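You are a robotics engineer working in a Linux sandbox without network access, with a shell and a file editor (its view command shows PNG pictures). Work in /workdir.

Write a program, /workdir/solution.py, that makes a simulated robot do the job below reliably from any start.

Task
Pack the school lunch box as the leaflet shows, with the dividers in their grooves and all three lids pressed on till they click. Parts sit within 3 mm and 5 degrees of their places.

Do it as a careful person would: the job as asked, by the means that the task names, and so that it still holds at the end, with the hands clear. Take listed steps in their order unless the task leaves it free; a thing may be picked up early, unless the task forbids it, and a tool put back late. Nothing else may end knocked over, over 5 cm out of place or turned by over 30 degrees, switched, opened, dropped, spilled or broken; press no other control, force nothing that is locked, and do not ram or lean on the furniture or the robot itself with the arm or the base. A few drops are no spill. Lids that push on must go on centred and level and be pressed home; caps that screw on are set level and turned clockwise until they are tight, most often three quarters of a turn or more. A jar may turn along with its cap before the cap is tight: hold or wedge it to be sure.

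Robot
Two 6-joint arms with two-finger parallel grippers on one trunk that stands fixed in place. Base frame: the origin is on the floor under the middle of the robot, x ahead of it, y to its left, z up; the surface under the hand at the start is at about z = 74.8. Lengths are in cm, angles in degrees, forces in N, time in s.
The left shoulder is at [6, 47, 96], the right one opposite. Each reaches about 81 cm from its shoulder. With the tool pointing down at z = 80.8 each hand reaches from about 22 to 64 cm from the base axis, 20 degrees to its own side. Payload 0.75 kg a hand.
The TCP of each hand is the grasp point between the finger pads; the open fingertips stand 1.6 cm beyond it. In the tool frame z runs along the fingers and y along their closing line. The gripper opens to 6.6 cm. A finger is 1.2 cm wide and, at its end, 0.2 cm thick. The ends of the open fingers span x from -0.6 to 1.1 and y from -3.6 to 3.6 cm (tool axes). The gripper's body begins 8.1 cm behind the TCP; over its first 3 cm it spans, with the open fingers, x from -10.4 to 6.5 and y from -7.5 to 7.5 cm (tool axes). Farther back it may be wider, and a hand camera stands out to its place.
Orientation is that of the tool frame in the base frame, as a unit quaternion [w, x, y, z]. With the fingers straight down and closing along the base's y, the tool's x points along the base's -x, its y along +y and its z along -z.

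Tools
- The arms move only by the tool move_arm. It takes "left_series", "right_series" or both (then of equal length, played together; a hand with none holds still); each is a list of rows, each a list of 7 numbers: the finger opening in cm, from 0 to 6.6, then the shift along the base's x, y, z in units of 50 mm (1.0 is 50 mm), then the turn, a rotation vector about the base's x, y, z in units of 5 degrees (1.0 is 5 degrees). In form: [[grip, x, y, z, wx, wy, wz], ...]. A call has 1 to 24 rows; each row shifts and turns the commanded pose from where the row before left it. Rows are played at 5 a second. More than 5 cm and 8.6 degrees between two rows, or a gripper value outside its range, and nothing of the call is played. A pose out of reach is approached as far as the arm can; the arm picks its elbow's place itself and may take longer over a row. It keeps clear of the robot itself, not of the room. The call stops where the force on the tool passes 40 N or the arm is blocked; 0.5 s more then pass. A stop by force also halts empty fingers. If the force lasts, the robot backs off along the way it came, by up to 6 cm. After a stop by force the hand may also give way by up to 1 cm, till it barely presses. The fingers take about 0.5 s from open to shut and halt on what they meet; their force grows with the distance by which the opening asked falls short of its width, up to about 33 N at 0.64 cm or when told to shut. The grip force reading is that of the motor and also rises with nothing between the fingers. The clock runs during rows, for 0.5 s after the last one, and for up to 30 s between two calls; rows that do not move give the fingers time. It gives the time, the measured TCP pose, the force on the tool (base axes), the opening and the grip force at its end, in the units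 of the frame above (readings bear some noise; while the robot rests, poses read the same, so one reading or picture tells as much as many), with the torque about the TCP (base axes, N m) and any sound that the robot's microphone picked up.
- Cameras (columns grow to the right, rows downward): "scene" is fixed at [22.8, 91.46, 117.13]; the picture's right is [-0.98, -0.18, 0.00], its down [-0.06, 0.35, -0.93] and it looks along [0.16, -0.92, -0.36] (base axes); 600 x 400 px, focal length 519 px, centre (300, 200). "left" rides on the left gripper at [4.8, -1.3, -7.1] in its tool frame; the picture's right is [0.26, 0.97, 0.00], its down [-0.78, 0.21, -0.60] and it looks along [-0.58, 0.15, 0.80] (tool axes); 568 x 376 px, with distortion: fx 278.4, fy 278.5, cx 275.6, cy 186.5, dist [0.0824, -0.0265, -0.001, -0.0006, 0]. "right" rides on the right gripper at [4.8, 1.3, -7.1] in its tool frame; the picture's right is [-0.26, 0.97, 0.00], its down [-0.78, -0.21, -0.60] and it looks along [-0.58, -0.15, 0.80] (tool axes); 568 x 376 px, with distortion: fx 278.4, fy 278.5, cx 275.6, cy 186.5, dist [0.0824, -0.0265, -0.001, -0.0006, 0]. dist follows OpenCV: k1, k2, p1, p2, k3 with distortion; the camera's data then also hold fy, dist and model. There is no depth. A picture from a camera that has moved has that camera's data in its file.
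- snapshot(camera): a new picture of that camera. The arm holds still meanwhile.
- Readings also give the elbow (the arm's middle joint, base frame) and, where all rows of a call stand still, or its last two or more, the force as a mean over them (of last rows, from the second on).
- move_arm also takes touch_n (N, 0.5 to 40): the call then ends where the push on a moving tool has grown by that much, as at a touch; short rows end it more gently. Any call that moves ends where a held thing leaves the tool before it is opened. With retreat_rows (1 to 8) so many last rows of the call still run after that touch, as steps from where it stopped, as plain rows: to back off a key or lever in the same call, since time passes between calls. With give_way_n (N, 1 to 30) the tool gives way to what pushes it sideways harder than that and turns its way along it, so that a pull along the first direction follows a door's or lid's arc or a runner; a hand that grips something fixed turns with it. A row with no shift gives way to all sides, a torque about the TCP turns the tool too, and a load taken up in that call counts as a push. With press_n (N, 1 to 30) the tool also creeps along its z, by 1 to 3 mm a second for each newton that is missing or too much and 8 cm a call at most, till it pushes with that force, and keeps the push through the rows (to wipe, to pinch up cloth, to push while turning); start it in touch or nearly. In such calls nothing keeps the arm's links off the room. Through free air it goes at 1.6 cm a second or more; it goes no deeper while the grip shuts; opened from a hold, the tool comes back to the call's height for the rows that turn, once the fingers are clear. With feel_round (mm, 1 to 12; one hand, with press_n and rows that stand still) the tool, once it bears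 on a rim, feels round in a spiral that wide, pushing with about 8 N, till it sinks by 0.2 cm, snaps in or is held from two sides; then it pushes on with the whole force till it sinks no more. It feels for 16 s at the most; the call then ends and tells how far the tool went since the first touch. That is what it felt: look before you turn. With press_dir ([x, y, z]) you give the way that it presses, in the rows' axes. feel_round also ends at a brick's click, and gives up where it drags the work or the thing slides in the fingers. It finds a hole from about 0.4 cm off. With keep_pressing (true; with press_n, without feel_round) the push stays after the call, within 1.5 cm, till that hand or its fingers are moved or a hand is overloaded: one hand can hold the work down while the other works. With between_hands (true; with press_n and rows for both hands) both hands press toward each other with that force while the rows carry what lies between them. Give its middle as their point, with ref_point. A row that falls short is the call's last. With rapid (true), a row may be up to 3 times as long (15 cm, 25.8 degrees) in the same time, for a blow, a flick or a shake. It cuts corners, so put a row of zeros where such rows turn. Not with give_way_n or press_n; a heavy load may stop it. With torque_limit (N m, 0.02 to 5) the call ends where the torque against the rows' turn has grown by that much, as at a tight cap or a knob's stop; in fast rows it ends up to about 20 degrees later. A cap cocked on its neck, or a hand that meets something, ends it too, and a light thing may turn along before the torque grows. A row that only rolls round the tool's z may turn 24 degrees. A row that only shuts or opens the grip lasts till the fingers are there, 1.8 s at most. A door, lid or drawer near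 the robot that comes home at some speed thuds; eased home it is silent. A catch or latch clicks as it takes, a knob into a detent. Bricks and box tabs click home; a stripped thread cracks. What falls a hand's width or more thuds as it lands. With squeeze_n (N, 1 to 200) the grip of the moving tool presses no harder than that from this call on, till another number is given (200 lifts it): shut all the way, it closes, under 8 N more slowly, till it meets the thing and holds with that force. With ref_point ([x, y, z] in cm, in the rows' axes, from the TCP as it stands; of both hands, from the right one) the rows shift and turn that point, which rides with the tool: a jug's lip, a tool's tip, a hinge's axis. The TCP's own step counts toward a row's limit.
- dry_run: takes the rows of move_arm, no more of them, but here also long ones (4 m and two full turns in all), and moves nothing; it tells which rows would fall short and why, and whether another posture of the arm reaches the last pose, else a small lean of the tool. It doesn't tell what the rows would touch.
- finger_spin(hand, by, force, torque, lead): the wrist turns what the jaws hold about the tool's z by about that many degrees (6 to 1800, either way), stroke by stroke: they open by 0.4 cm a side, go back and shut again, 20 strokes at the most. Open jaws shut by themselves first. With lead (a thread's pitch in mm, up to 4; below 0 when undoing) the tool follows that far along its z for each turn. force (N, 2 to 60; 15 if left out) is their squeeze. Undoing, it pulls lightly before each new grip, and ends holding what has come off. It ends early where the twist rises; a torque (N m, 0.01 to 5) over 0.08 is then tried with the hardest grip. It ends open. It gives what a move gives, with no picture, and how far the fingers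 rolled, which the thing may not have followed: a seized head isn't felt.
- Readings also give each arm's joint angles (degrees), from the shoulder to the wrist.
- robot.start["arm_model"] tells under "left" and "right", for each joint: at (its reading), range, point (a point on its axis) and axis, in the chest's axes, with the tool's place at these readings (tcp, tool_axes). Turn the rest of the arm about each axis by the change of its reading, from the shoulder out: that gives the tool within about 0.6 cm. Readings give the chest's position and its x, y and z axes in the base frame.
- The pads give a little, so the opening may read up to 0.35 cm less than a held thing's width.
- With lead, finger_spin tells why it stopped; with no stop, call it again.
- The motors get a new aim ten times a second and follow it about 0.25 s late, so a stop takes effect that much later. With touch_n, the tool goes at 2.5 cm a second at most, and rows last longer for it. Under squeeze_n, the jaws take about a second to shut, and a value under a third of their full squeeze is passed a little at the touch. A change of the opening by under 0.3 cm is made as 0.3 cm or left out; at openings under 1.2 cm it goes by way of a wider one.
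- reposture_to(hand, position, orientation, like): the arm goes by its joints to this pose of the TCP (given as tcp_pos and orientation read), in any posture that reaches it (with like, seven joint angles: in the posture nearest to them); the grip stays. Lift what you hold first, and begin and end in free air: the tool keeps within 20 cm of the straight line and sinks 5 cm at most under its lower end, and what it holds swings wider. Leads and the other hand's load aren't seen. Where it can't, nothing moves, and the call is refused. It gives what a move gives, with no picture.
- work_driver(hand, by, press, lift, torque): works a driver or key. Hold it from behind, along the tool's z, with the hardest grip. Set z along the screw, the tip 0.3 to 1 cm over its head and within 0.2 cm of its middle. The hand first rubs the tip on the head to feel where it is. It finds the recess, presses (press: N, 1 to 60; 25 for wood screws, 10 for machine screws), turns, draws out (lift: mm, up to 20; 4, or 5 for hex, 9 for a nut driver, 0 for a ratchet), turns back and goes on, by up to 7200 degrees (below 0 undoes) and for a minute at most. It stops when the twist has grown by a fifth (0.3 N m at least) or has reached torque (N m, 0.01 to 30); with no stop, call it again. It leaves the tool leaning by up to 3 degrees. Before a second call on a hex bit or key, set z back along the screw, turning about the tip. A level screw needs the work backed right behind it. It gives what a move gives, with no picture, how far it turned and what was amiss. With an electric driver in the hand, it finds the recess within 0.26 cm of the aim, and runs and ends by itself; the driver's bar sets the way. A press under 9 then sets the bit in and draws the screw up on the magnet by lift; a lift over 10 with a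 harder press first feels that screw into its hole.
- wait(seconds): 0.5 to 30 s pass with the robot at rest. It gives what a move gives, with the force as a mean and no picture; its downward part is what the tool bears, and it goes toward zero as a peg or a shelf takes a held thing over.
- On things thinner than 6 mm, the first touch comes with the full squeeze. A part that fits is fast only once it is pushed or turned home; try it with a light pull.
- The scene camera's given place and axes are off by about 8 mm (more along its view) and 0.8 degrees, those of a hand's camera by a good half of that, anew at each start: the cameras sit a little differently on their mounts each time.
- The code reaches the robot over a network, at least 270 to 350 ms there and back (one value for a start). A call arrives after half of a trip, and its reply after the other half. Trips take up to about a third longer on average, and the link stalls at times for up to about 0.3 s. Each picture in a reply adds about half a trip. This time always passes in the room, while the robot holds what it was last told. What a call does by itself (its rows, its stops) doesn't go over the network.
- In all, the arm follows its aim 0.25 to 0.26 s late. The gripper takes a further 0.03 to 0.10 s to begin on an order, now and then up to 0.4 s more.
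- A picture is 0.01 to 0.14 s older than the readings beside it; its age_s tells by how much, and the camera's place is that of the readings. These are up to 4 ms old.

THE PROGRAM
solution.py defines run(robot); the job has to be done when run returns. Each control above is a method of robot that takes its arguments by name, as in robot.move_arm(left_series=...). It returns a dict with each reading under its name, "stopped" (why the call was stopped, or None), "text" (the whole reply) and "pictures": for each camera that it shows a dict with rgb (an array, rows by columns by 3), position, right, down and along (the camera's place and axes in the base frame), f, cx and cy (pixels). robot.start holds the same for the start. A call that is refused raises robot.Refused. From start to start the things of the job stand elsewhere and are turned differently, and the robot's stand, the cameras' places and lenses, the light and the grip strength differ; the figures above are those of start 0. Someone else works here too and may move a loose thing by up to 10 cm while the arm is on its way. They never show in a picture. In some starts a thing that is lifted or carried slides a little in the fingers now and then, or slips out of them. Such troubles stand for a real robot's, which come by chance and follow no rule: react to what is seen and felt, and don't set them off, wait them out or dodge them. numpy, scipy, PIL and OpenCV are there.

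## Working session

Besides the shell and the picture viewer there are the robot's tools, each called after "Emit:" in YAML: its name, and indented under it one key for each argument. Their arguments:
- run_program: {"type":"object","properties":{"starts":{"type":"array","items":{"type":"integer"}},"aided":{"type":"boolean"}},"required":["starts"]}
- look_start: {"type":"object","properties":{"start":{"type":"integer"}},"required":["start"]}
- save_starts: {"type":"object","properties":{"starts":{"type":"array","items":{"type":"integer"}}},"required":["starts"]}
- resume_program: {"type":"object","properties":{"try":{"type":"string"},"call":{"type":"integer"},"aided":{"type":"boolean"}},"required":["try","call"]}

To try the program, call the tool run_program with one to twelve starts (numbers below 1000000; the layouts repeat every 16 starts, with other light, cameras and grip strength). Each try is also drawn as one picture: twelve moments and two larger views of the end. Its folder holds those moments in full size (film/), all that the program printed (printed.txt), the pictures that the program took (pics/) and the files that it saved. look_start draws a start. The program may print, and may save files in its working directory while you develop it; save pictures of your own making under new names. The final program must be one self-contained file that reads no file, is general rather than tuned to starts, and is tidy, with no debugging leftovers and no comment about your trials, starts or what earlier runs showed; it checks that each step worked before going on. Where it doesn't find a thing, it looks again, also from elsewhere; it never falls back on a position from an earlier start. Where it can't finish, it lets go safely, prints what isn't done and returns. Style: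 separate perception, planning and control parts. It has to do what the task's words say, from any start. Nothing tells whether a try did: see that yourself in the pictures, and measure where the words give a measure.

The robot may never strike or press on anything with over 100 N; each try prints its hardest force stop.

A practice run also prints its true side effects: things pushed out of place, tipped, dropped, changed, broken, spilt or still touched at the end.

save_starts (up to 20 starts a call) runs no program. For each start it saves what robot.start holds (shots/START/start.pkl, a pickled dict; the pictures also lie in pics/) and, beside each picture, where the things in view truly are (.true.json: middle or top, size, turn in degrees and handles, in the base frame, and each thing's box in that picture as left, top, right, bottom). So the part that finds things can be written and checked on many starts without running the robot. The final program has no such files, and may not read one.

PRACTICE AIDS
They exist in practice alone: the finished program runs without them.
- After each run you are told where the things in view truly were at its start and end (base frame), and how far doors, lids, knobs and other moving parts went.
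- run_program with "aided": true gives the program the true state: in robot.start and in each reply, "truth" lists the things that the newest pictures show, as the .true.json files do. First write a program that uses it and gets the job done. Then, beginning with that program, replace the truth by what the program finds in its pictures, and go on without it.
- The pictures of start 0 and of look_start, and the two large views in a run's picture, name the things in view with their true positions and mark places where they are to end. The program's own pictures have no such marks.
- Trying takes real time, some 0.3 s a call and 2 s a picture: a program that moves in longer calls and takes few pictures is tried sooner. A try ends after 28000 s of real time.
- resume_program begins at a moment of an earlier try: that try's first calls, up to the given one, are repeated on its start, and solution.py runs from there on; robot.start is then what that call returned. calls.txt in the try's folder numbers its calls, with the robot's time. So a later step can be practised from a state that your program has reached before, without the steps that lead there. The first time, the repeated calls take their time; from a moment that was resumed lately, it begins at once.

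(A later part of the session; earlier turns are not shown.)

```bash
cd /workdir && sed -n 1,330p src/g_planning.py
```

```text
# =============================================================================
# Planning: grips, free room and viewpoints
# =============================================================================
REACH = 58.5  # from shoulder to wrist
EXTRA_MOVE = 5.0  # what one more move costs, as against reaching far or leaning the hand
NO_WAY_ON = 35.0  # what it costs if a thing that is set down can't go on to its goal from there
RISE = 7.0  # the arm has to reach this high over any grip, too


class Grip:
    """How a kind is taken: its width, the grip's height on it, and how far the fingertips reach past that.

    Only to be shifted, the thing may be gripped higher by what is to spare.
    Where there is no other way, the fingers may come at its sides askew by some angles."""

    def __init__(self, width, height, depth, opening=OPEN, spots=((0, 0, 0),), squeeze=200, spare=0.0, askew=(0,)):
        self.width, self.height, self.depth, self.opening = width, height, depth, opening
        self.spots, self.squeeze, self.spare, self.askew = spots, squeeze, spare, askew
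        self.release = width + (0.45 if width > 2 else 1.3)


GRIPS = {
    BOX: Grip(0.7, 4.0, 0.6, 3.0, [(7.8, y, 90) for y in (0, 1.8, -1.8, 5.4, -5.4, 8.8, -8.8)]
              + [(x, 10.8, 0) for x in (2, -2, 5.5, -5.5)]),
    LONG_DIVIDER: Grip(0.3, 3.1, 0.6, 2.4, [(x, 0, yaw) for x in (2.2, -2.2, 3.7, -3.7) for yaw in (0, 180)]),
    SHORT_DIVIDER: Grip(0.3, 3.1, 0.6, 2.4),
    FREEZER_BLOCK: Grip(5.4, 1.1, 0.45, 6.4, [(x, 0, 0) for x in (0, -1.5, -3)]),
    SANDWICH: Grip(5.2, 2.0, 0.7, squeeze=4, spare=1.1, askew=(0, 7, -7, 12, -12)),
    MUFFIN: Grip(5.4, 3.0, 0.6, squeeze=4, spare=1.0),
    SATSUMA: Grip(5.4, 1.95, 0.45, squeeze=6, spare=1.3),
    BOX_LID: Grip(1.5, 4.0, 0.5, 4.0),
    **dict.fromkeys((PURPLE_POT, YELLOW_POT), Grip(5.5, 4.2, 0.5, squeeze=10, spare=0.5)),
    **dict.fromkeys((CLOSED_PURPLE_POT, CLOSED_YELLOW_POT), Grip(5.7, 5.1, 0.55, squeeze=10, spare=0.4)),
    **dict.fromkeys((PURPLE_LID, YELLOW_LID), Grip(5.7, 0.85, 0.45))}


class Goal:
    """Where a thing is to go: a pose on another thing, or in the room."""

    def __init__(self, base, local):
        self.base, self.local = base, local

    @property
    def pose(self):
        return self.base.pose @ self.local if self.base else self.local

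    def turned(self, symmetry):
        return Goal(self.base, self.local @ symmetry)

    def nearest(self, thing):
        """The same goal, turned by that symmetry of a thing which lies nearest to its pose."""
        yaw, period = yaw_of(inverse(self.pose) @ thing.pose), thing.kind.period
        return self.turned(flat_pose(0, 0, 0, yaw - wrap(yaw, period) if period else yaw))

    def miss(self, thing):
        """How far a thing's middle is off sideways and in height, and by what angle it is turned and tilted."""
        local = inverse(self.nearest(thing).pose) @ thing.pose
        shift = local[:3, 3] + (local[:3, 2] - Z) * thing.kind.height / 2
        return np.linalg.norm(shift[:2]), abs(shift[2]), abs(yaw_of(local)), tilt_of(local)

    def ends(self, divider):
        """Where the top corners of a divider are, measured from their places."""
        corners = np.outer([1, -1], X) * divider.kind.wire[:, 0].max() + Z * divider.kind.height
        return apply(inverse(self.nearest(divider).pose) @ divider.pose, corners) - corners

    def seats(self, thing):
        """Whether a thing sits in its grooves, its compartment or on its rim, if not yet exactly."""
        sideways, height, _, tilt = self.miss(thing)
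        if thing.kind in DIVIDERS:
            return (np.abs(self.ends(thing)) < (0.6, 0.35, 0.35)).all()
        if thing.kind in LIDS:
            return sideways < 0.35 and sideways + height + 0.6 * thing.kind.radius * tilt * DEG < 0.58
        return sideways < 1.3 and height < 0.5 and tilt < 8


class Slot(Goal):
    """A divider's goal and the way there: one corner goes first and feels for the wall, which lines up the other.

    The corner pushes straight away from the box's middle, so that the box slides along and doesn't turn."""
    RIM = BOX.height - BOX_FLOOR

    def __init__(self, box, local, kind):
        super().__init__(box, local)
        middle = inverse(local)[:2, 3]
        self.half, self.aside = kind.wire[:, 0].max(), 0.0
        self.lead = np.sign(local[0, 0]) if kind is LONG_DIVIDER else -np.sign(middle[0])
        self.outward = np.array([self.lead, -middle[1] / self.half, 0])

    def tipped(self, drop, past, depth):
        """The leading edge hangs so much lower than the middle; it is that far past its place where it crosses
        the rim, and that deep under it."""
        corner = (self.lead * (self.half + min(past, 0)), self.aside, self.RIM) + max(past, 0) * self.outward
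        return pose(corner, about_y(self.lead * drop / self.half / DEG)) @ pose((-self.lead * self.half, 0, -depth))

    @property
    def entry(self):
        return self.tipped(0.65, -0.2, -0.6)


class Rim(Goal):
    """The box lid's goal and the way there: the corner next to the arm hooks over the box's, which lines up the others."""
    HALF = BOX_LID.wire.max(0) * [1, 1, 0]

    def __init__(self, box, local, side):
        super().__init__(box, local)
        self.outward = np.sign(apply(inverse(self.pose), SHOULDERS[side])) * [1, 1, 0]

    def tipped(self, drop, past, depth):
        """The leading corner hangs so much lower than its neighbours, that far outside its place and that deep under the rim."""
        corner = self.outward * self.HALF
        tilt = turn(np.array([-1 / corner[1], 1 / corner[0], 0]) * drop / 2 / DEG)
        return pose(corner + past * self.outward + Z * (BOX.height - BOX_LID_SEAT - depth), tilt) @ pose(-corner)

    @property
    def entry(self):
        return self.tipped(1.2, 0.3, -0.5)


class Grasp:
    """A way to move a thing: the tool's pose on it, after turning the thing's frame by one of its symmetries."""

    def __init__(self, cost, side, hold, opening, first_turn, last_turn):
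        self.cost, self.side, self.hold, self.opening = cost, side, hold, opening
        self.first_turn, self.last_turn = first_turn, last_turn

    def tool_on(self, thing):
        return thing.pose @ self.first_turn @ self.hold


def lean_cost(lean):
    return (lean / (25 if lean > 0 else 18)) ** 2


def reach_cost(reach):
    return np.where(reach < REACH, (np.maximum(reach - 50, 0) / 4) ** 2, np.inf)


def posture_cost(side, tool, rise=RISE):
    """What it costs an arm to be at a pose and to rise from there: its reach, and how near its joints are to their stops."""
    joints, risen = joints_for(side, tool), shifted(tool, Z * rise)
    if not within_range(joints, 12):
        return np.inf
    above = joints_for(side, risen) if rise else joints
    if not within_range(above, 8) or np.abs(above - joints).max() > 50:
        return np.inf
    cramped = (max(joints[2] - 136, 0) / 6) ** 2 + (max(24 - joints[4], 0) / 6) ** 2
    return float(reach_cost(max(stretch(side, tool), stretch(side, risen)))) + 0.5 * (joints[5] / 120) ** 2 + cramped


def within_reach(side, tool):
    """Whether an arm can get to a pose at all, without the margins that a plan keeps."""
    return stretch(side, shifted(tool, Z * 4)) < REACH + 1.4 and within_range(joints_for(side, tool), 5)


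@functools.lru_cache(maxsize=None)
def holds(kind):
    """The tool's poses on a kind, their costs, and the turns that leave the kind as it was."""
    grip, poses, costs = GRIPS[kind], [], []
    for (x, y, yaw), lean, askew in itertools.product(grip.spots, range(-25, 46, 5), grip.askew):
        rotation = turn(X * askew) @ leaning(yaw, lean)
        poses.append(pose((x, y, grip.height) - rotation @ (FINGERTIP - Z * grip.depth), rotation))
        off_centre = (0.3 if kind is FREEZER_BLOCK else 0.05) * (y if yaw == 90 else x) ** 2
        costs.append(lean_cost(lean) + off_centre + abs(askew))
    turns = [flat_pose(0, 0, 0, yaw) for yaw in range(0, 360, kind.period or 15)]
    return np.array(poses), np.array(costs), np.array(turns)


def reach_costs(kind, side, poses):
    """A quick estimate that leaves out obstacles: the cost of each hold on a thing at each pose."""
    tools, _, turns = holds(kind)
    wrists = np.einsum("tij,hj->thi", turns, [np.r_[wrist_of(tool), 1] for tool in tools])
    arms = np.einsum("pij,thj->pthi", np.reshape(poses, (-1, 4, 4))[:, :3], wrists) - SHOULDERS[side]
    return reach_cost(np.linalg.norm(arms + Z * RISE, axis=-1).min(1) + 0.3)


def direct_costs(kind, start, goals):
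    """A quick estimate of what it costs one hand to bring a thing from a pose to each of some others."""
    return np.min([holds(kind)[1] + reach_costs(kind, side, start) + reach_costs(kind, side, goals)
                   for side in SIDES], axis=(0, 2))


def handling_costs(kind, poses):
    """A quick estimate of what it costs the better hand to grip a thing at each of some poses."""
    return np.min([holds(kind)[1] + reach_costs(kind, side, poses) for side in SIDES], axis=(0, 2))


def transfer_costs(kind, start, goals, handover=4.0):
    """Like direct_costs, but a thing that stands by itself may be set down on the way for the other hand."""
    relayed = EXTRA_MOVE + handover + min(handling_costs(kind, start)[0], 10) + handling_costs(kind, goals)
    return np.minimum(direct_costs(kind, start, goals), np.inf if kind in DIVIDERS else relayed)


def gripper(opening):
    return fingers(opening) + PALM


def chair_back(mat, sign):
    """The room that a chair may take which is pushed in at the table's end beyond a mat."""
    inner = MAT_HALF[1] + 6
    corners = [(x, sign * y, z) for x in (-8, 60) for y, z in [(inner, 0), (inner + 7, 27), (60, 27), (60, 0)]]
    return Solid(apply(mat.pose, corners))


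class Obstacles:
    """The table, the things on it, whatever stands behind and beside them, and the posts under the shoulders."""
    PALM_WIRE = np.vstack([solid.wire(3.0) for solid in PALM])

    def __init__(self, scene, without=()):
        things = [thing for thing in scene.known() + scene.mats
                  if thing.sightings and thing not in without and not scene.holder(thing)]
        self.points = np.vstack([apply(thing.pose, thing.kind.wire) for thing in things] + [np.zeros((0, 3))])
        self.solids = [(inverse(thing.pose), solid) for thing in things for solid in thing.kind.body]
        self.far_edge = scene.far_edge
        self.chairs = [chair_back(mat, sign) for mat, sign in zip(scene.mats, (1, -1)) if mat.sightings]

    def clearance(self, tool, opening, enough=1.0):
        """The least room round the gripper, up to what is enough."""
        solids = gripper(opening)
        corners = apply(tool, np.vstack([solid.corners for solid in solids]))
        heights = corners[:, 2] - TABLE
        room = min(enough, heights.min(), (self.far_edge + 2 + heights / 2 - corners[:, 0]).min())
        hull = np.r_[corners, apply(tool, self.PALM_WIRE)]
        for chair in self.chairs:
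            room = min(room, chair.distance(hull).min() - 1.2)
        for shoulder in SHOULDERS.values():
            room = min(room, np.linalg.norm(np.maximum(hull - shoulder, (-np.inf, -np.inf, 0)), axis=1).min() - 9.5)
        points = apply(inverse(tool), self.points)
        points = points[(np.abs(points[:, :2]) < (13, 9)).all(1) & (points[:, 2] < 3)]
        pairs = [(solid, points) for solid in solids]
        pairs += [(solid, apply(to_thing, corners[heights < 10])) for to_thing, solid in self.solids]
        for solid, points in pairs:
            near = points[((points - solid.middle) ** 2).sum(1) < (solid.radius + enough) ** 2]
            if len(near):
                room = min(room, solid.distance(near).min())
        return room

    def drop(self, tool, opening):
        """How far above a pose the fingers have to stay to be clear."""
        height = 0.0
        while height < 6:
            room = self.clearance(shifted(tool, Z * height), opening, 0.2)
            if room > 0.04:
                return height
            height += max(0.1, -room)
        return np.inf


def cheapest(costs, extra, limit):
    """The least sum of a listed cost and a further one that is slow to reckon, and its index."""
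    best = (limit, None)
    for index in np.argsort(costs):
        if costs[index] >= best[0]:
            break
        best = min(best, (costs[index] + extra(index), index), key=lambda entry: entry[0])
    return best if best[1] is not None else (np.inf, None)


def room_cost(room):
    return ((0.8 - min(room, 0.8)) / 0.3) ** 2 if room > 0.05 else np.inf


def fall_cost(height):
    return 3 * height if height < 3.3 else np.inf


def retry_cost(thing, tool):
    """A grip that was tried at this very place has not got the thing away from there."""
    return 3 * sum((np.array(gap(tool, tried)) < (2.5, 12)).all() for tried in thing.grips_tried)


def plan_grasp(scene, thing, start, goal, without=()):
    """The cheapest grasp that takes a thing from one pose to another, or None."""
    grip, (tools, costs, turns) = GRIPS[thing.kind], holds(thing.kind)
    obstacles, stops = Obstacles(scene, [thing, *without]), [(goal, RISE)]
    if thing.kind in DIVIDERS:
        stops.append((goal @ Slot(scene.box, inverse(scene.box.pose) @ goal, thing.kind).entry, 0))
    best = Grasp(np.inf, None, None, None, None, None)
    for side in scene.free_sides():
        bounds = costs + reach_costs(thing.kind, side, [start, goal]).sum(0)
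        for index in np.argsort(bounds):
            if bounds[index] >= best.cost:
                break
            firsts, lasts = start @ turns @ tools[index], goal @ turns @ tools[index]
            first, first_turn = cheapest([posture_cost(side, tool) for tool in firsts], lambda k: room_cost(
                obstacles.clearance(firsts[k], grip.opening) + 0.4 * (grip.height < 1.5)
            ) + retry_cost(thing, firsts[k]), best.cost - costs[index])
            if first_turn is None:
                continue
            postures = [max(posture_cost(side, stop @ turned @ tools[index], rise) for stop, rise in stops)
                        for turned in turns]
            last, last_turn = cheapest(postures, lambda k: fall_cost(
                obstacles.drop(lasts[k], grip.release)), best.cost - costs[index] - first)
            if costs[index] + first + last < best.cost:
                best = Grasp(costs[index] + first + last, side, tools[index], grip.opening,
                             turns[first_turn], turns[last_turn])
    return best if best.side else None


def plan_shift(scene, thing, goal):
    """The cheapest grasp, as high on a thing as the walls round it demand, that shifts it a little; or None."""
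    grip, (tools, costs, turns) = GRIPS[thing.kind], holds(thing.kind)
    obstacles = Obstacles(scene, [thing])
    grasps = [Grasp(cost + posture_cost(side, thing.pose @ turned @ tool) + tightness, side, tool,
                    min(grip.width + play, OPEN), turned, turned)
              for side in scene.free_sides() for tool, cost in zip(tools, costs) for turned in turns
              for play, tightness in ((0.9, 0), (0.55, 2), (0.25, 6))]

    def height(grasp):
        return max(obstacles.drop(grasp.tool_on(thing), grasp.opening),
                   obstacles.drop(goal @ grasp.last_turn @ grasp.hold, min(grip.release, grasp.opening)))

    _, index = cheapest([grasp.cost for grasp in grasps], lambda k: np.interp(
        height(grasps[k]), [0, grip.spare + 0.01], [0, 3], right=np.inf), np.inf)
    if index is None:
        return None
    grasps[index].hold = shifted(grasps[index].hold, Z * height(grasps[index]))
    return grasps[index]


def plan_drag(scene, goal):
    """The cheapest pinch on a wall by which to drag the box along its cleared lane to a goal, or None."""
    tools, costs, turns = holds(BOX)
    box, opening = scene.box, GRIPS[BOX].opening
    cleared = [box] + in_the_way(scene, lane(box, goal))
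    before, after = Obstacles(scene, cleared), Obstacles(scene, cleared + scene.packed())
    grasps = [Grasp(cost + posture_cost(side, box.pose @ turned @ tool) + posture_cost(side, goal @ turned @ tool),
                    side, tool, opening, turned, turned)
              for side in scene.free_sides() for tool, cost in zip(tools, costs) for turned in turns]
```

```bash
cd /workdir && cat src/f_scene.py
```

```text
# =============================================================================
# Perception: finding things and keeping track of them
# =============================================================================
class Thing(Frame):
    """One of the things; sightings counts the pictures that showed it where it is believed to be.

    It is doubtful if it has gone from its place, until several pictures have been searched for it."""

    def __init__(self, belief, kind):
        super().__init__(belief, None, np.eye(4), np.zeros(6))
        self.kind, self.sightings, self.doubtful = kind, 0, False
        self.grips_tried = []

    def lose(self):
        self.sightings, self.doubtful = 0, True

    @property
    def place(self):
        return self.pose[:3, 3]

    @property
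    def middle(self):
        return apply(self.pose, Z * self.kind.height / 2)


class View:
    """A picture, and the frame of the camera that took it."""

    def __init__(self, scene, picture, camera):
        self.scene, self.picture, self.camera = scene, picture, camera
        self.grippers = [(inverse(hand.tool.pose) @ camera.pose, fingers(hand.opening) + PALM * (hand.camera is not camera))
                         for hand in scene.hands.values()]

    def frozen(self):
        """The same view, to be kept while the camera moves on."""
        view = copy.copy(self)
        view.camera = Frame(Belief(), None, self.camera.pose, np.zeros(6))
        view.camera.belief.covariance = self.scene.belief.spread(self.camera, self.scene.box)
        return view

    def blur(self, at):
        """How unsure the camera's own pose makes a pose in the room."""
        rows = self.camera.sensitivity(at)
        return rows @ self.camera.belief.covariance @ rows.T + np.diag([0.1, 0.1, 0.1, 0.3, 0.3, 0.3]) ** 2

    def warmth(self):
        """By what factor the picture has too little blue, judged by the box."""
        pixels = self.picture.pixels(apply(inverse(self.camera.pose) @ self.scene.box.pose, 0.8 * BOX.wire))
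        teal = sample(self.picture.mask(TEAL), pixels) * self.picture.inside(pixels)
        _, green, blue = teal @ sample(self.picture.rgb, pixels) + 1
        return np.clip(BLUE_TO_GREEN * green / blue, 0.85, 1.25)

    def screens(self, without=None):
        """The grippers and things that may hide something."""
        skipped = [without, *self.scene.fittings] if without is self.scene.box else [without]
        return self.grippers + [(inverse(thing.pose) @ self.camera.pose, thing.kind.body)
                                for thing in self.scene.known() if thing not in skipped]

    def outlines(self, kind, screens):
        """The function that gives a kind's visible outlines for a pose in the camera's frame."""
        looks = [(*look, kind.lit) for look in kind.looks]
        if kind is BOX:
            looks += [(*look, BOX.height - 0.3) for look in self.scene.fittings.values()]

        def parts(seen):
            found = []
            for colour, solids, lowest in looks:
                points, tangents = silhouette(self.picture, solids, seen)
                high = points[:, 2] > lowest
                found.append((colour, *in_view(self.picture, points[high], tangents[high], solids, seen, screens)))
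            return [part for part in found if len(part[1])]
        return parts

    def fit(self, kind, guess, spread, screens):
        """Fit a kind near a pose in the room, and note how much of its outline was in view."""
        fit = Fit(self.picture, self.outlines(kind, screens), inverse(self.camera.pose) @ guess, spread)
        whole = sum(len(silhouette(self.picture, solids, fit.pose)[0]) for _, solids in kind.looks[-1:])
        fit.visible = fit.expected / max(whole / len(kind.looks[-1][1]) ** 0.8, 1)
        return fit

    def support(self, kind, yaw, places, bare):
        """How well the picture bears out a kind's outline, at each of some places close together."""
        picture, to_camera = self.picture, inverse(self.camera.pose)
        seen = to_camera @ flat_pose(*places.mean(0), yaw)
        shifts = (places - places.mean(0)) @ to_camera[:3, :3].T
        score = np.zeros(len(places))
        for colour, solids in kind.looks:
            spacing = solids[0].radius * picture.focal[0] / max(seen[2, 3], 5) / 8
            points, tangents = silhouette(picture, solids, seen, spacing)
            points, _, normals = in_view(picture, points, tangents, solids, seen, [], margin=-150)
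            if len(points) < 8:
                continue
            pixels = picture.pixels(apply(seen, points) + shifts[:, None])
            clear = picture.inside(pixels) * sample(bare, pixels)
            for reach in (2.5, max(grid_step(kind) * picture.focal[0] / seen[2, 3], 4)):
                inner, outer = pixels - reach * normals, pixels + reach * normals
                step = np.linalg.norm(sample(picture.tones, inner) - sample(picture.tones, outer), axis=-1)
                like = sample(picture.mask(colour), inner) * (1 - 0.65 * sample(picture.mask(colour), outer))
                score += (clear * like * step / (step + 0.094)).mean(1) / 2 / len(kind.looks)
        return score

    def guesses(self, kind, around, radius, yaws):
        """The few flat poses within a radius at which a kind most likely stands."""
        picture, scene, step = self.picture, self.scene, grid_step(kind)
        offsets = np.array(list(itertools.product(np.arange(-radius, radius, step), repeat=2)))
        spots = around[:2] + offsets[np.linalg.norm(offsets, axis=1) < radius]
        places = np.c_[spots, scene.ground(kind, spots)]
        colour, solids = kind.looks[0]
        ahead = apply(inverse(self.camera.pose), places + Z * solids[0].middle[2])
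        pixels = picture.pixels(ahead)
        likely = picture.inside(pixels) & (ahead[:, 2] > 3) & scene.on_table(places)
        likely &= sample(cv2.blur(picture.mask(colour), (15, 15)), pixels[None])[0] > 0.1
        places = places[likely]
        grid = np.stack(np.meshgrid(*[np.arange(0, size, 4) for size in picture.size]), -1)
        bare = ~hidden(picture.rays(grid), np.inf, self.grippers)
        bare = cv2.resize(as_bytes(bare), tuple(picture.size.tolist()))
        cells = np.unique(places[:, :2] // (10 * step), axis=0, return_inverse=True)[1].ravel()
        scored = [np.zeros((0, 5))]
        for cell, yaw in itertools.product(np.unique(cells), yaws):
            group = places[cells == cell]
            scored.append(np.c_[group, np.full(len(group), yaw), self.support(kind, yaw, group, bare)])
        scored, best = np.vstack(scored), []
        while len(scored) and len(best) < 5 and scored[:, 4].max() > 0.12:
            best.append(scored[np.argmax(scored[:, 4])])
            apart = np.linalg.norm(scored[:, :2] - best[-1][:2], axis=1) > 3.5 * step
            scored = scored[apart | (np.abs(wrap(scored[:, 3] - best[-1][3], 180)) > 50)]
        return [flat_pose(*row[:4]) for row in best]


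def grid_step(kind):
    return max(0.6, kind.radius / 12)


class TableMap:
    """The table from above as the pictures show it: wood counts for one, grey for minus one."""
    CELL = 0.5

    def __init__(self):
        self.xs, self.ys = np.arange(10, 85, self.CELL), np.arange(-70, 80, self.CELL)
        self.points = np.stack(np.meshgrid(self.xs, self.ys, [TABLE + 0.8], indexing="ij"), -1)[:, :, 0]
        self.votes, self.weights = np.zeros((2, len(self.xs), len(self.ys)))

    def add(self, view):
        picture, ahead = view.picture, apply(inverse(view.camera.pose), self.points)
        pixels = picture.pixels(ahead)
        clear = picture.inside(pixels) & (ahead[..., 2] > 5)
        clear &= ~hidden(ahead / np.maximum(ahead[..., 2:], 1), ahead[..., 2], view.screens())
        weights = clear * ((view.camera.pose[2, 3] - TABLE) / np.linalg.norm(ahead, axis=-1)) ** 6
        self.votes += weights * (sample(picture.mask(WOOD), pixels) - sample(picture.mask(GREY), pixels))
        self.weights += weights

    @property
    def wood(self):
        return (self.votes / (self.weights + 0.02)).astype(np.float32)

    def mat(self, side_of, sign):
        """The pose of the grey oblong on one side of a place, and how well wood surrounds it, up to 2."""
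        offsets = np.arange(-40, 41) * self.CELL
        grid = np.stack(np.meshgrid(offsets, offsets, indexing="ij"), -1)
        allowed = (np.abs(self.xs - side_of[0])[:, None] < 20) & (np.abs(sign * (self.ys - side_of[1]) - 35) < 15)
        found = []
        for yaw in np.arange(-8, 8.1, 1.0):
            beyond = (np.abs(grid @ about_z(yaw)[:2, :2]) - MAT_HALF).max(-1)
            outer, inner = np.interp(beyond, [0, 0.4, 3], [0, 1, 0]), np.interp(beyond, [-3, -0.4, 0], [0.05, 1, 0])
            pattern = (outer / outer.sum() - inner / inner.sum()).astype(np.float32)
            scores = cv2.filter2D(self.wood, -1, pattern, borderType=cv2.BORDER_CONSTANT) * allowed
            row, column = np.unravel_index(np.argmax(scores), scores.shape)
            found.append((flat_pose(self.xs[row], self.ys[column], TABLE, yaw), scores[row, column]))
        return max(found, key=lambda entry: entry[1])

    def near_edge(self, mats):
        """The x at which the wood begins in front of the mats."""
        corners = np.vstack([apply(mat.pose, MAT.foot) for mat in mats])
        span = (self.ys > corners[:, 1].min()) & (self.ys < corners[:, 1].max())
        profile = self.votes[:, span].sum(1) / (self.weights[:, span].sum(1) + 1e-3)
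        rises = np.correlate(profile, np.repeat([-1, 1], 5), "same") * (self.xs < corners[:, 0].min())
        return self.xs[np.argmax(rises)] if rises.max() > 2.5 else corners[:, 0].min()


class Scene:
    """Everything that is known about the hands and the things."""
    FLAT = np.array([0.6, 0.6, 0.04, 0.2, 0.2, 5.0])
    LEANING = np.array([0.6, 0.6, 0.3, 4.0, 4.0, 6.0])
    IN_GRIP = np.array([0.3, 0.08, 0.3, 1.0, 5.0, 1.0])

    def __init__(self, kinds):
        self.belief = Belief()
        self.hands = {side: Hand(self.belief, side) for side in SIDES}
        self.box = Thing(self.belief, BOX)
        self.mats = [Thing(self.belief, MAT) for _ in range(2)]
        self.parts = [Thing(self.belief, kind) for kind in kinds]
        self.things = [self.box] + self.parts
        self.fittings = {}
        self.near_edge, self.far_edge = 0.0, 85.0

    def known(self):
        """The loose things whose places are known."""
        return [thing for thing in self.things if thing.sightings]

    def tracked(self):
        return [thing for thing in self.known() if thing not in self.fittings]

    def packed(self):
        return [thing for thing in self.known() if thing.parent and not self.holder(thing)]

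    def holder(self, thing):
        return next((hand for hand in self.hands.values() if hand.held is thing), None)

    def free_sides(self):
        return [side for side, hand in self.hands.items() if not hand.held]

    def fix(self, divider, local):
        """A divider sits in its grooves: from now on its top edge counts as a part of the box."""
        self.belief.reset(divider, self.box, local, np.zeros(6))
        colour, solids = divider.kind.looks[0]
        self.fittings[divider] = (colour, [Solid(apply(local, solids[0].corners))])

    def on_table(self, places):
        return (places[..., 0] > self.near_edge - 1.5) & (places[..., 0] < self.far_edge)

    def settle_mats(self, table_map):
        """Take the two mats and the room to work in from a map; False if it doesn't show them well."""
        found = [table_map.mat(self.box.place, sign) for sign in (1, -1)]
        if min(score for _, score in found) < 0.8:
            return False
        for mat, (at, _) in zip(self.mats, found):
            mat.local, mat.sightings = at, 1
        self.near_edge = table_map.near_edge(self.mats)
        self.far_edge = max(apply(mat.pose, MAT.foot)[:, 0].max() for mat in self.mats) + 3
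        return True

    def ground(self, kind, spots):
        """The height at which a thing would stand at each spot."""
        heights = np.full(len(spots), TABLE)
        bases = [(mat, MAT_HALF, MAT_HEIGHT) for mat in self.mats]
        bases += [(self.box, (7.5, 10.5), BOX.height if kind is BOX_LID else BOX_FLOOR)]
        bases += [(part, (7.5, 3.0), BOX_FLOOR + part.kind.height) for part in self.packed() if part.kind is FREEZER_BLOCK]
        for base, half, height in bases:
            if base.sightings and base.kind is not kind:
                inside = np.abs(apply(inverse(base.pose), np.c_[spots, heights])[:, :2]) < half
                heights[inside.all(1)] = TABLE + height
        return heights

    def rests(self, kind, near):
        """The ways a thing may rest near a pose, flat or leaning on a mat's edge: (pose, sigmas)."""
        spot, yaw = near[:2, 3], yaw_of(near)
        heights = set(self.ground(kind, spot + 0.7 * np.array([[0, 0], [1, 0], [-1, 0], [0, 1], [0, -1]])))
        ways = [(flat_pose(*spot, height, yaw), self.FLAT) for height in heights]
        if kind is not BOX and np.linalg.norm(spot - self.box.place[:2]) < 11:
            ways += [(flat_pose(*spot, max(heights), yaw), self.LEANING)]
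        for mat in [mat for mat in self.mats if mat.sightings]:
            local = apply(inverse(mat.pose), near[:3, 3])[:2]
            beyond = np.abs(local) - MAT_HALF
            outward = mat.pose[:3, np.argmax(beyond)] * np.sign(local[np.argmax(beyond)])
            extent = (kind.foot @ about_z(yaw).T @ outward).max()
            if -0.8 < beyond.max() < extent + 0.8:
                angle = np.arctan2(MAT_HEIGHT, max(beyond.max(), 0.3) + extent)
                rotation = turn(np.cross(Z, outward) * angle / DEG) @ about_z(yaw)
                ways.append((pose((*spot, TABLE + extent * np.sin(angle)), rotation), self.LEANING))
        return ways

    def absorb(self, view, frame, fit, floor, slack=None):
        """Take in a fit. Where it is too surprising, the frame has moved within its slack."""
        rows, values = fit.measurement(inverse(view.camera.pose) @ frame.pose)
        noise = np.eye(len(values)) + rows @ np.diag(np.square(floor)) @ rows.T
        rows = rows @ self.belief.relative(frame, view.camera)
        if slack is not None and self.belief.surprise(rows, values, noise) > 20:
            self.belief.doubt(frame, slack)
        self.belief.update(rows, values, noise)

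    @staticmethod
    def floor(kind):
        """How far a fit may be off, whatever the number of its points."""
        return [0.03, 0.03, 0.05] + [1.2 / kind.radius] * 3 if kind.period else [0.04, 0.04, 0.08, 1.0, 1.0, 1.0]

    def appearance(self, thing):
        holder = self.holder(thing)
        if holder and thing.kind.soft:
            return squashed(thing.kind, int(holder.opening * 10 + 1))
        return thing.kind.shaded if thing.parent and not holder else thing.kind

    def track(self, view, thing):
        """Whether the picture shows a thing about where it is believed to be; None if it can't tell."""
        screens, kind = view.screens(thing), self.appearance(thing)
        slacks = [self.IN_GRIP] if self.holder(thing) else [self.FLAT] + [self.LEANING] * bool(thing.parent)
        spread = self.belief.spread(thing, view.camera) + np.diag([0.06, 0.06, 0.06, 0.3, 0.3, 0.3]) ** 2
        fit, needed = view.fit(kind, thing.pose, spread, screens), slacks[0]
        if fit.expected < (20 if fit.visible > 0.2 else 55):
            return None
        for slack, enough in zip(slacks, (0.8, 0.6)):
            if fit.share < enough:
                wider = view.fit(kind, thing.pose, spread + np.diag(slack) ** 2, screens)
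                if wider.matched > fit.matched / enough + 4:
                    fit, needed = wider, slack
        if fit.share < 0.55:
            return False if fit.visible > 0.45 and fit.share < 0.45 else None
        self.absorb(view, thing, fit, self.floor(kind), needed)
        thing.sightings += 1
        return True

    def weigh(self, view, kind, near, screens, visible):
        """Convincing fits of the ways to rest near a pose: (merit, kind, fit, resting pose, its sigmas)."""
        found = []
        for rest, sigmas in self.rests(kind, near):
            for turned in [rest] + [rest @ flat_pose(0, 0, 0, 180)] * (kind.period == 360):
                blur = view.blur(turned)
                fit = view.fit(kind, turned, blur + np.diag(sigmas) ** 2, screens)
                step = step_of(inverse(turned) @ view.camera.pose @ fit.pose)
                strain = step @ np.linalg.solve(blur + np.diag(sigmas * [3, 3, 1, 1, 1, 3]) ** 2, step)
                merit = fit.share - 0.01 * strain - 0.02 * (sigmas is self.LEANING)
                if fit.visible > visible and fit.expected > 20 and merit > 0.68:
                    found.append((merit + 0.1 * min(fit.visible, 1), kind, fit, turned, sigmas))
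        return found

    def candidates(self, view, kind, around, radius):
        yaws = np.arange(0, 180, 60 / kind.radius) if kind.period else [0]
        if kind is BOX:
            yaws = np.arange(-40, 41, 8)
        screens, found = view.screens(), []
        wide = np.diag(self.FLAT * [1, 1, 4, 10, 10, 1] * grid_step(kind) / 0.6) ** 2
        for guess in view.guesses(kind, around, radius, yaws):
            rough = view.fit(kind, guess, view.blur(guess) + wide, screens)
            if rough.share > 0.35:
                found += self.weigh(view, kind, view.camera.pose @ rough.pose, screens, 0.5)
        return found

    def adopt(self, view, thing, candidates):
        _, kind, fit, rest, sigmas = max(candidates, key=lambda entry: entry[0])
        self.belief.reset(thing, None, rest, sigmas * [3, 3, 1, 1, 1, 3 * bool(kind.period)])
        self.absorb(view, thing, fit, self.floor(kind))

    def search(self, view, thing, around, radius):
        """Look for a thing in one picture; True if it is found."""
        sightings, thing.sightings = thing.sightings, 0
        found = [entry for entry in self.candidates(view, thing.kind, around, radius) if not self.taken(thing.kind, entry[3])]
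        if found:
            self.adopt(view, thing, found)
        thing.sightings, thing.doubtful = sightings + bool(found), thing is not self.box
        return bool(found)

    def reconsider(self, view, thing):
        """From close by, decide anew which way round a thing is; True if it was seen."""
        found = self.weigh(view, thing.kind, thing.pose, view.screens(thing), 0.3)
        if found:
            self.adopt(view, thing, found)
        return bool(found)

    def follow(self, view, thing):
        """Track a thing, and look round it if it has been moved; None if the picture can't tell."""
        seen = self.track(view, thing)
        if seen is False and not thing.parent:
            return self.search(view, thing, thing.place, 13)
        return seen

    def taken(self, kind, at):
        """Whether a known thing already fills the room that a thing at this pose would need."""
        for other in self.known():
            if kind is BOX and other.parent or kind is BOX_LID and (other.parent or other is self.box):
                continue
            points = apply(inverse(other.pose) @ at, kind.wire * 0.8 + Z * 0.1 * kind.height)
            middles = np.linalg.norm(apply(at, Z * kind.height / 2) - other.middle)
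            if middles < 1.5 or any((solid.distance(points) < 0).any() for solid in other.kind.body):
                return True
        return False

    def locate_fingers(self, hand, pictures):
        """Fit the open fingers: they alone stay dark in pictures from different places."""
        picture = Picture({**pictures[0].data, "rgb": np.sort([picture.rgb for picture in pictures], 0)[-2]})
        points, tangents = finger_edges(hand.opening)
        spread = self.belief.spread(hand.tool, hand.camera) + np.diag([0.15, 0.15, 0.15, 0.1, 0.1, 0.1]) ** 2
        fit = Fit(picture, lambda seen: [(BLACK, *in_view(picture, points, tangents, [], seen, []))],
                  inverse(hand.camera.local), spread)
        if fit.share > 0.6:
            self.absorb(View(self, picture, hand.camera), hand.tool, fit, [0.01, 0.01, 0.02, 0.03, 0.03, 0.03])
        return fit.share > 0.6


class Claim(Thing):
    """A thing as one picture seems to show it, to be borne out by other pictures."""

    def __init__(self, kind, rest, sigmas):
        super().__init__(Belief(), kind)
        self.belief.reset(self, None, rest, sigmas)
        self.rest, self.sigmas, self.marks = rest, sigmas, []

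    @property
    def merit(self):
        """The mean mark without the worst fifth; few marks count for less."""
        marks = sorted(self.marks)[(len(self.marks) + 1) // 5:]
        return sum(marks) / (len(marks) + 0.3)

    def covers(self, kind, rest, sigmas):
        """Whether that would be the same claim again."""
        shift, turned = np.abs(rest - self.rest)[:3, 3], wrap(yaw_of(rest) - yaw_of(self.rest), kind.period or 1)
        return kind is self.kind and sigmas is self.sigmas and (shift < (0.5, 0.5, 0.3)).all() and abs(turned) < 8

    def hear(self, view):
        """Mark how well a view agrees, if it shows the place."""
        blur = view.blur(self.pose)
        fit = view.fit(self.kind, self.pose, self.belief.covariance + blur, view.screens())
        if fit.visible > 0.4 and fit.expected > 20:
            rows, values = fit.measurement(inverse(view.camera.pose) @ self.pose)
            noise = np.eye(len(values)) + rows @ (blur + np.diag(np.square(Scene.floor(self.kind)))) @ rows.T
            self.marks.append(fit.share - 0.015 * min(self.belief.surprise(rows, values, noise), 20))
            if self.marks[-1] > 0.6:
                self.belief.update(rows, values, noise)
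                self.sightings += 1


class Census:
    """Finds some things in several pictures together. The claims that they bear out best win."""

    def __init__(self, scene, things):
        self.scene, self.things = scene, things
        self.views, self.claims = [], []
        for thing in things:
            thing.sightings, thing.doubtful = 0, False

    def add(self, view, around):
        """Take in a frozen view, and place the things anew; True once all of them are certain."""
        for thing in self.things:
            thing.sightings = 0
        for claim in self.claims:
            claim.hear(view)
        self.views.insert(0, view)
        for kind in dict.fromkeys(thing.kind for thing in self.things):
            for _, _, _, rest, sigmas in self.scene.candidates(view, kind, around, 35):
                if not any(claim.covers(kind, rest, sigmas) for claim in self.claims):
                    self.claims.append(Claim(kind, rest, sigmas))
                    for witness in self.views:
                        self.claims[-1].hear(witness)
        return self.settle() == len(self.things)

    def settle(self):
        """Give each thing the best claim that leaves room for the others; how many are certain."""
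        certain = 0
        for claim in sorted(self.claims, key=lambda claim: -claim.merit):
            thing = next((thing for thing in self.things if thing.kind is claim.kind and not thing.sightings), None)
            if thing and claim.merit > 0.58 and not self.scene.taken(claim.kind, claim.pose):
                sigmas = claim.sigmas * [0.6, 0.6, 1, 1, 1, 0.5 * bool(claim.kind.period)]
                self.scene.belief.reset(thing, None, claim.pose, sigmas)
                thing.sightings = claim.sightings
                certain += claim.sightings > 2 and claim.merit > 0.7
        return certain
```

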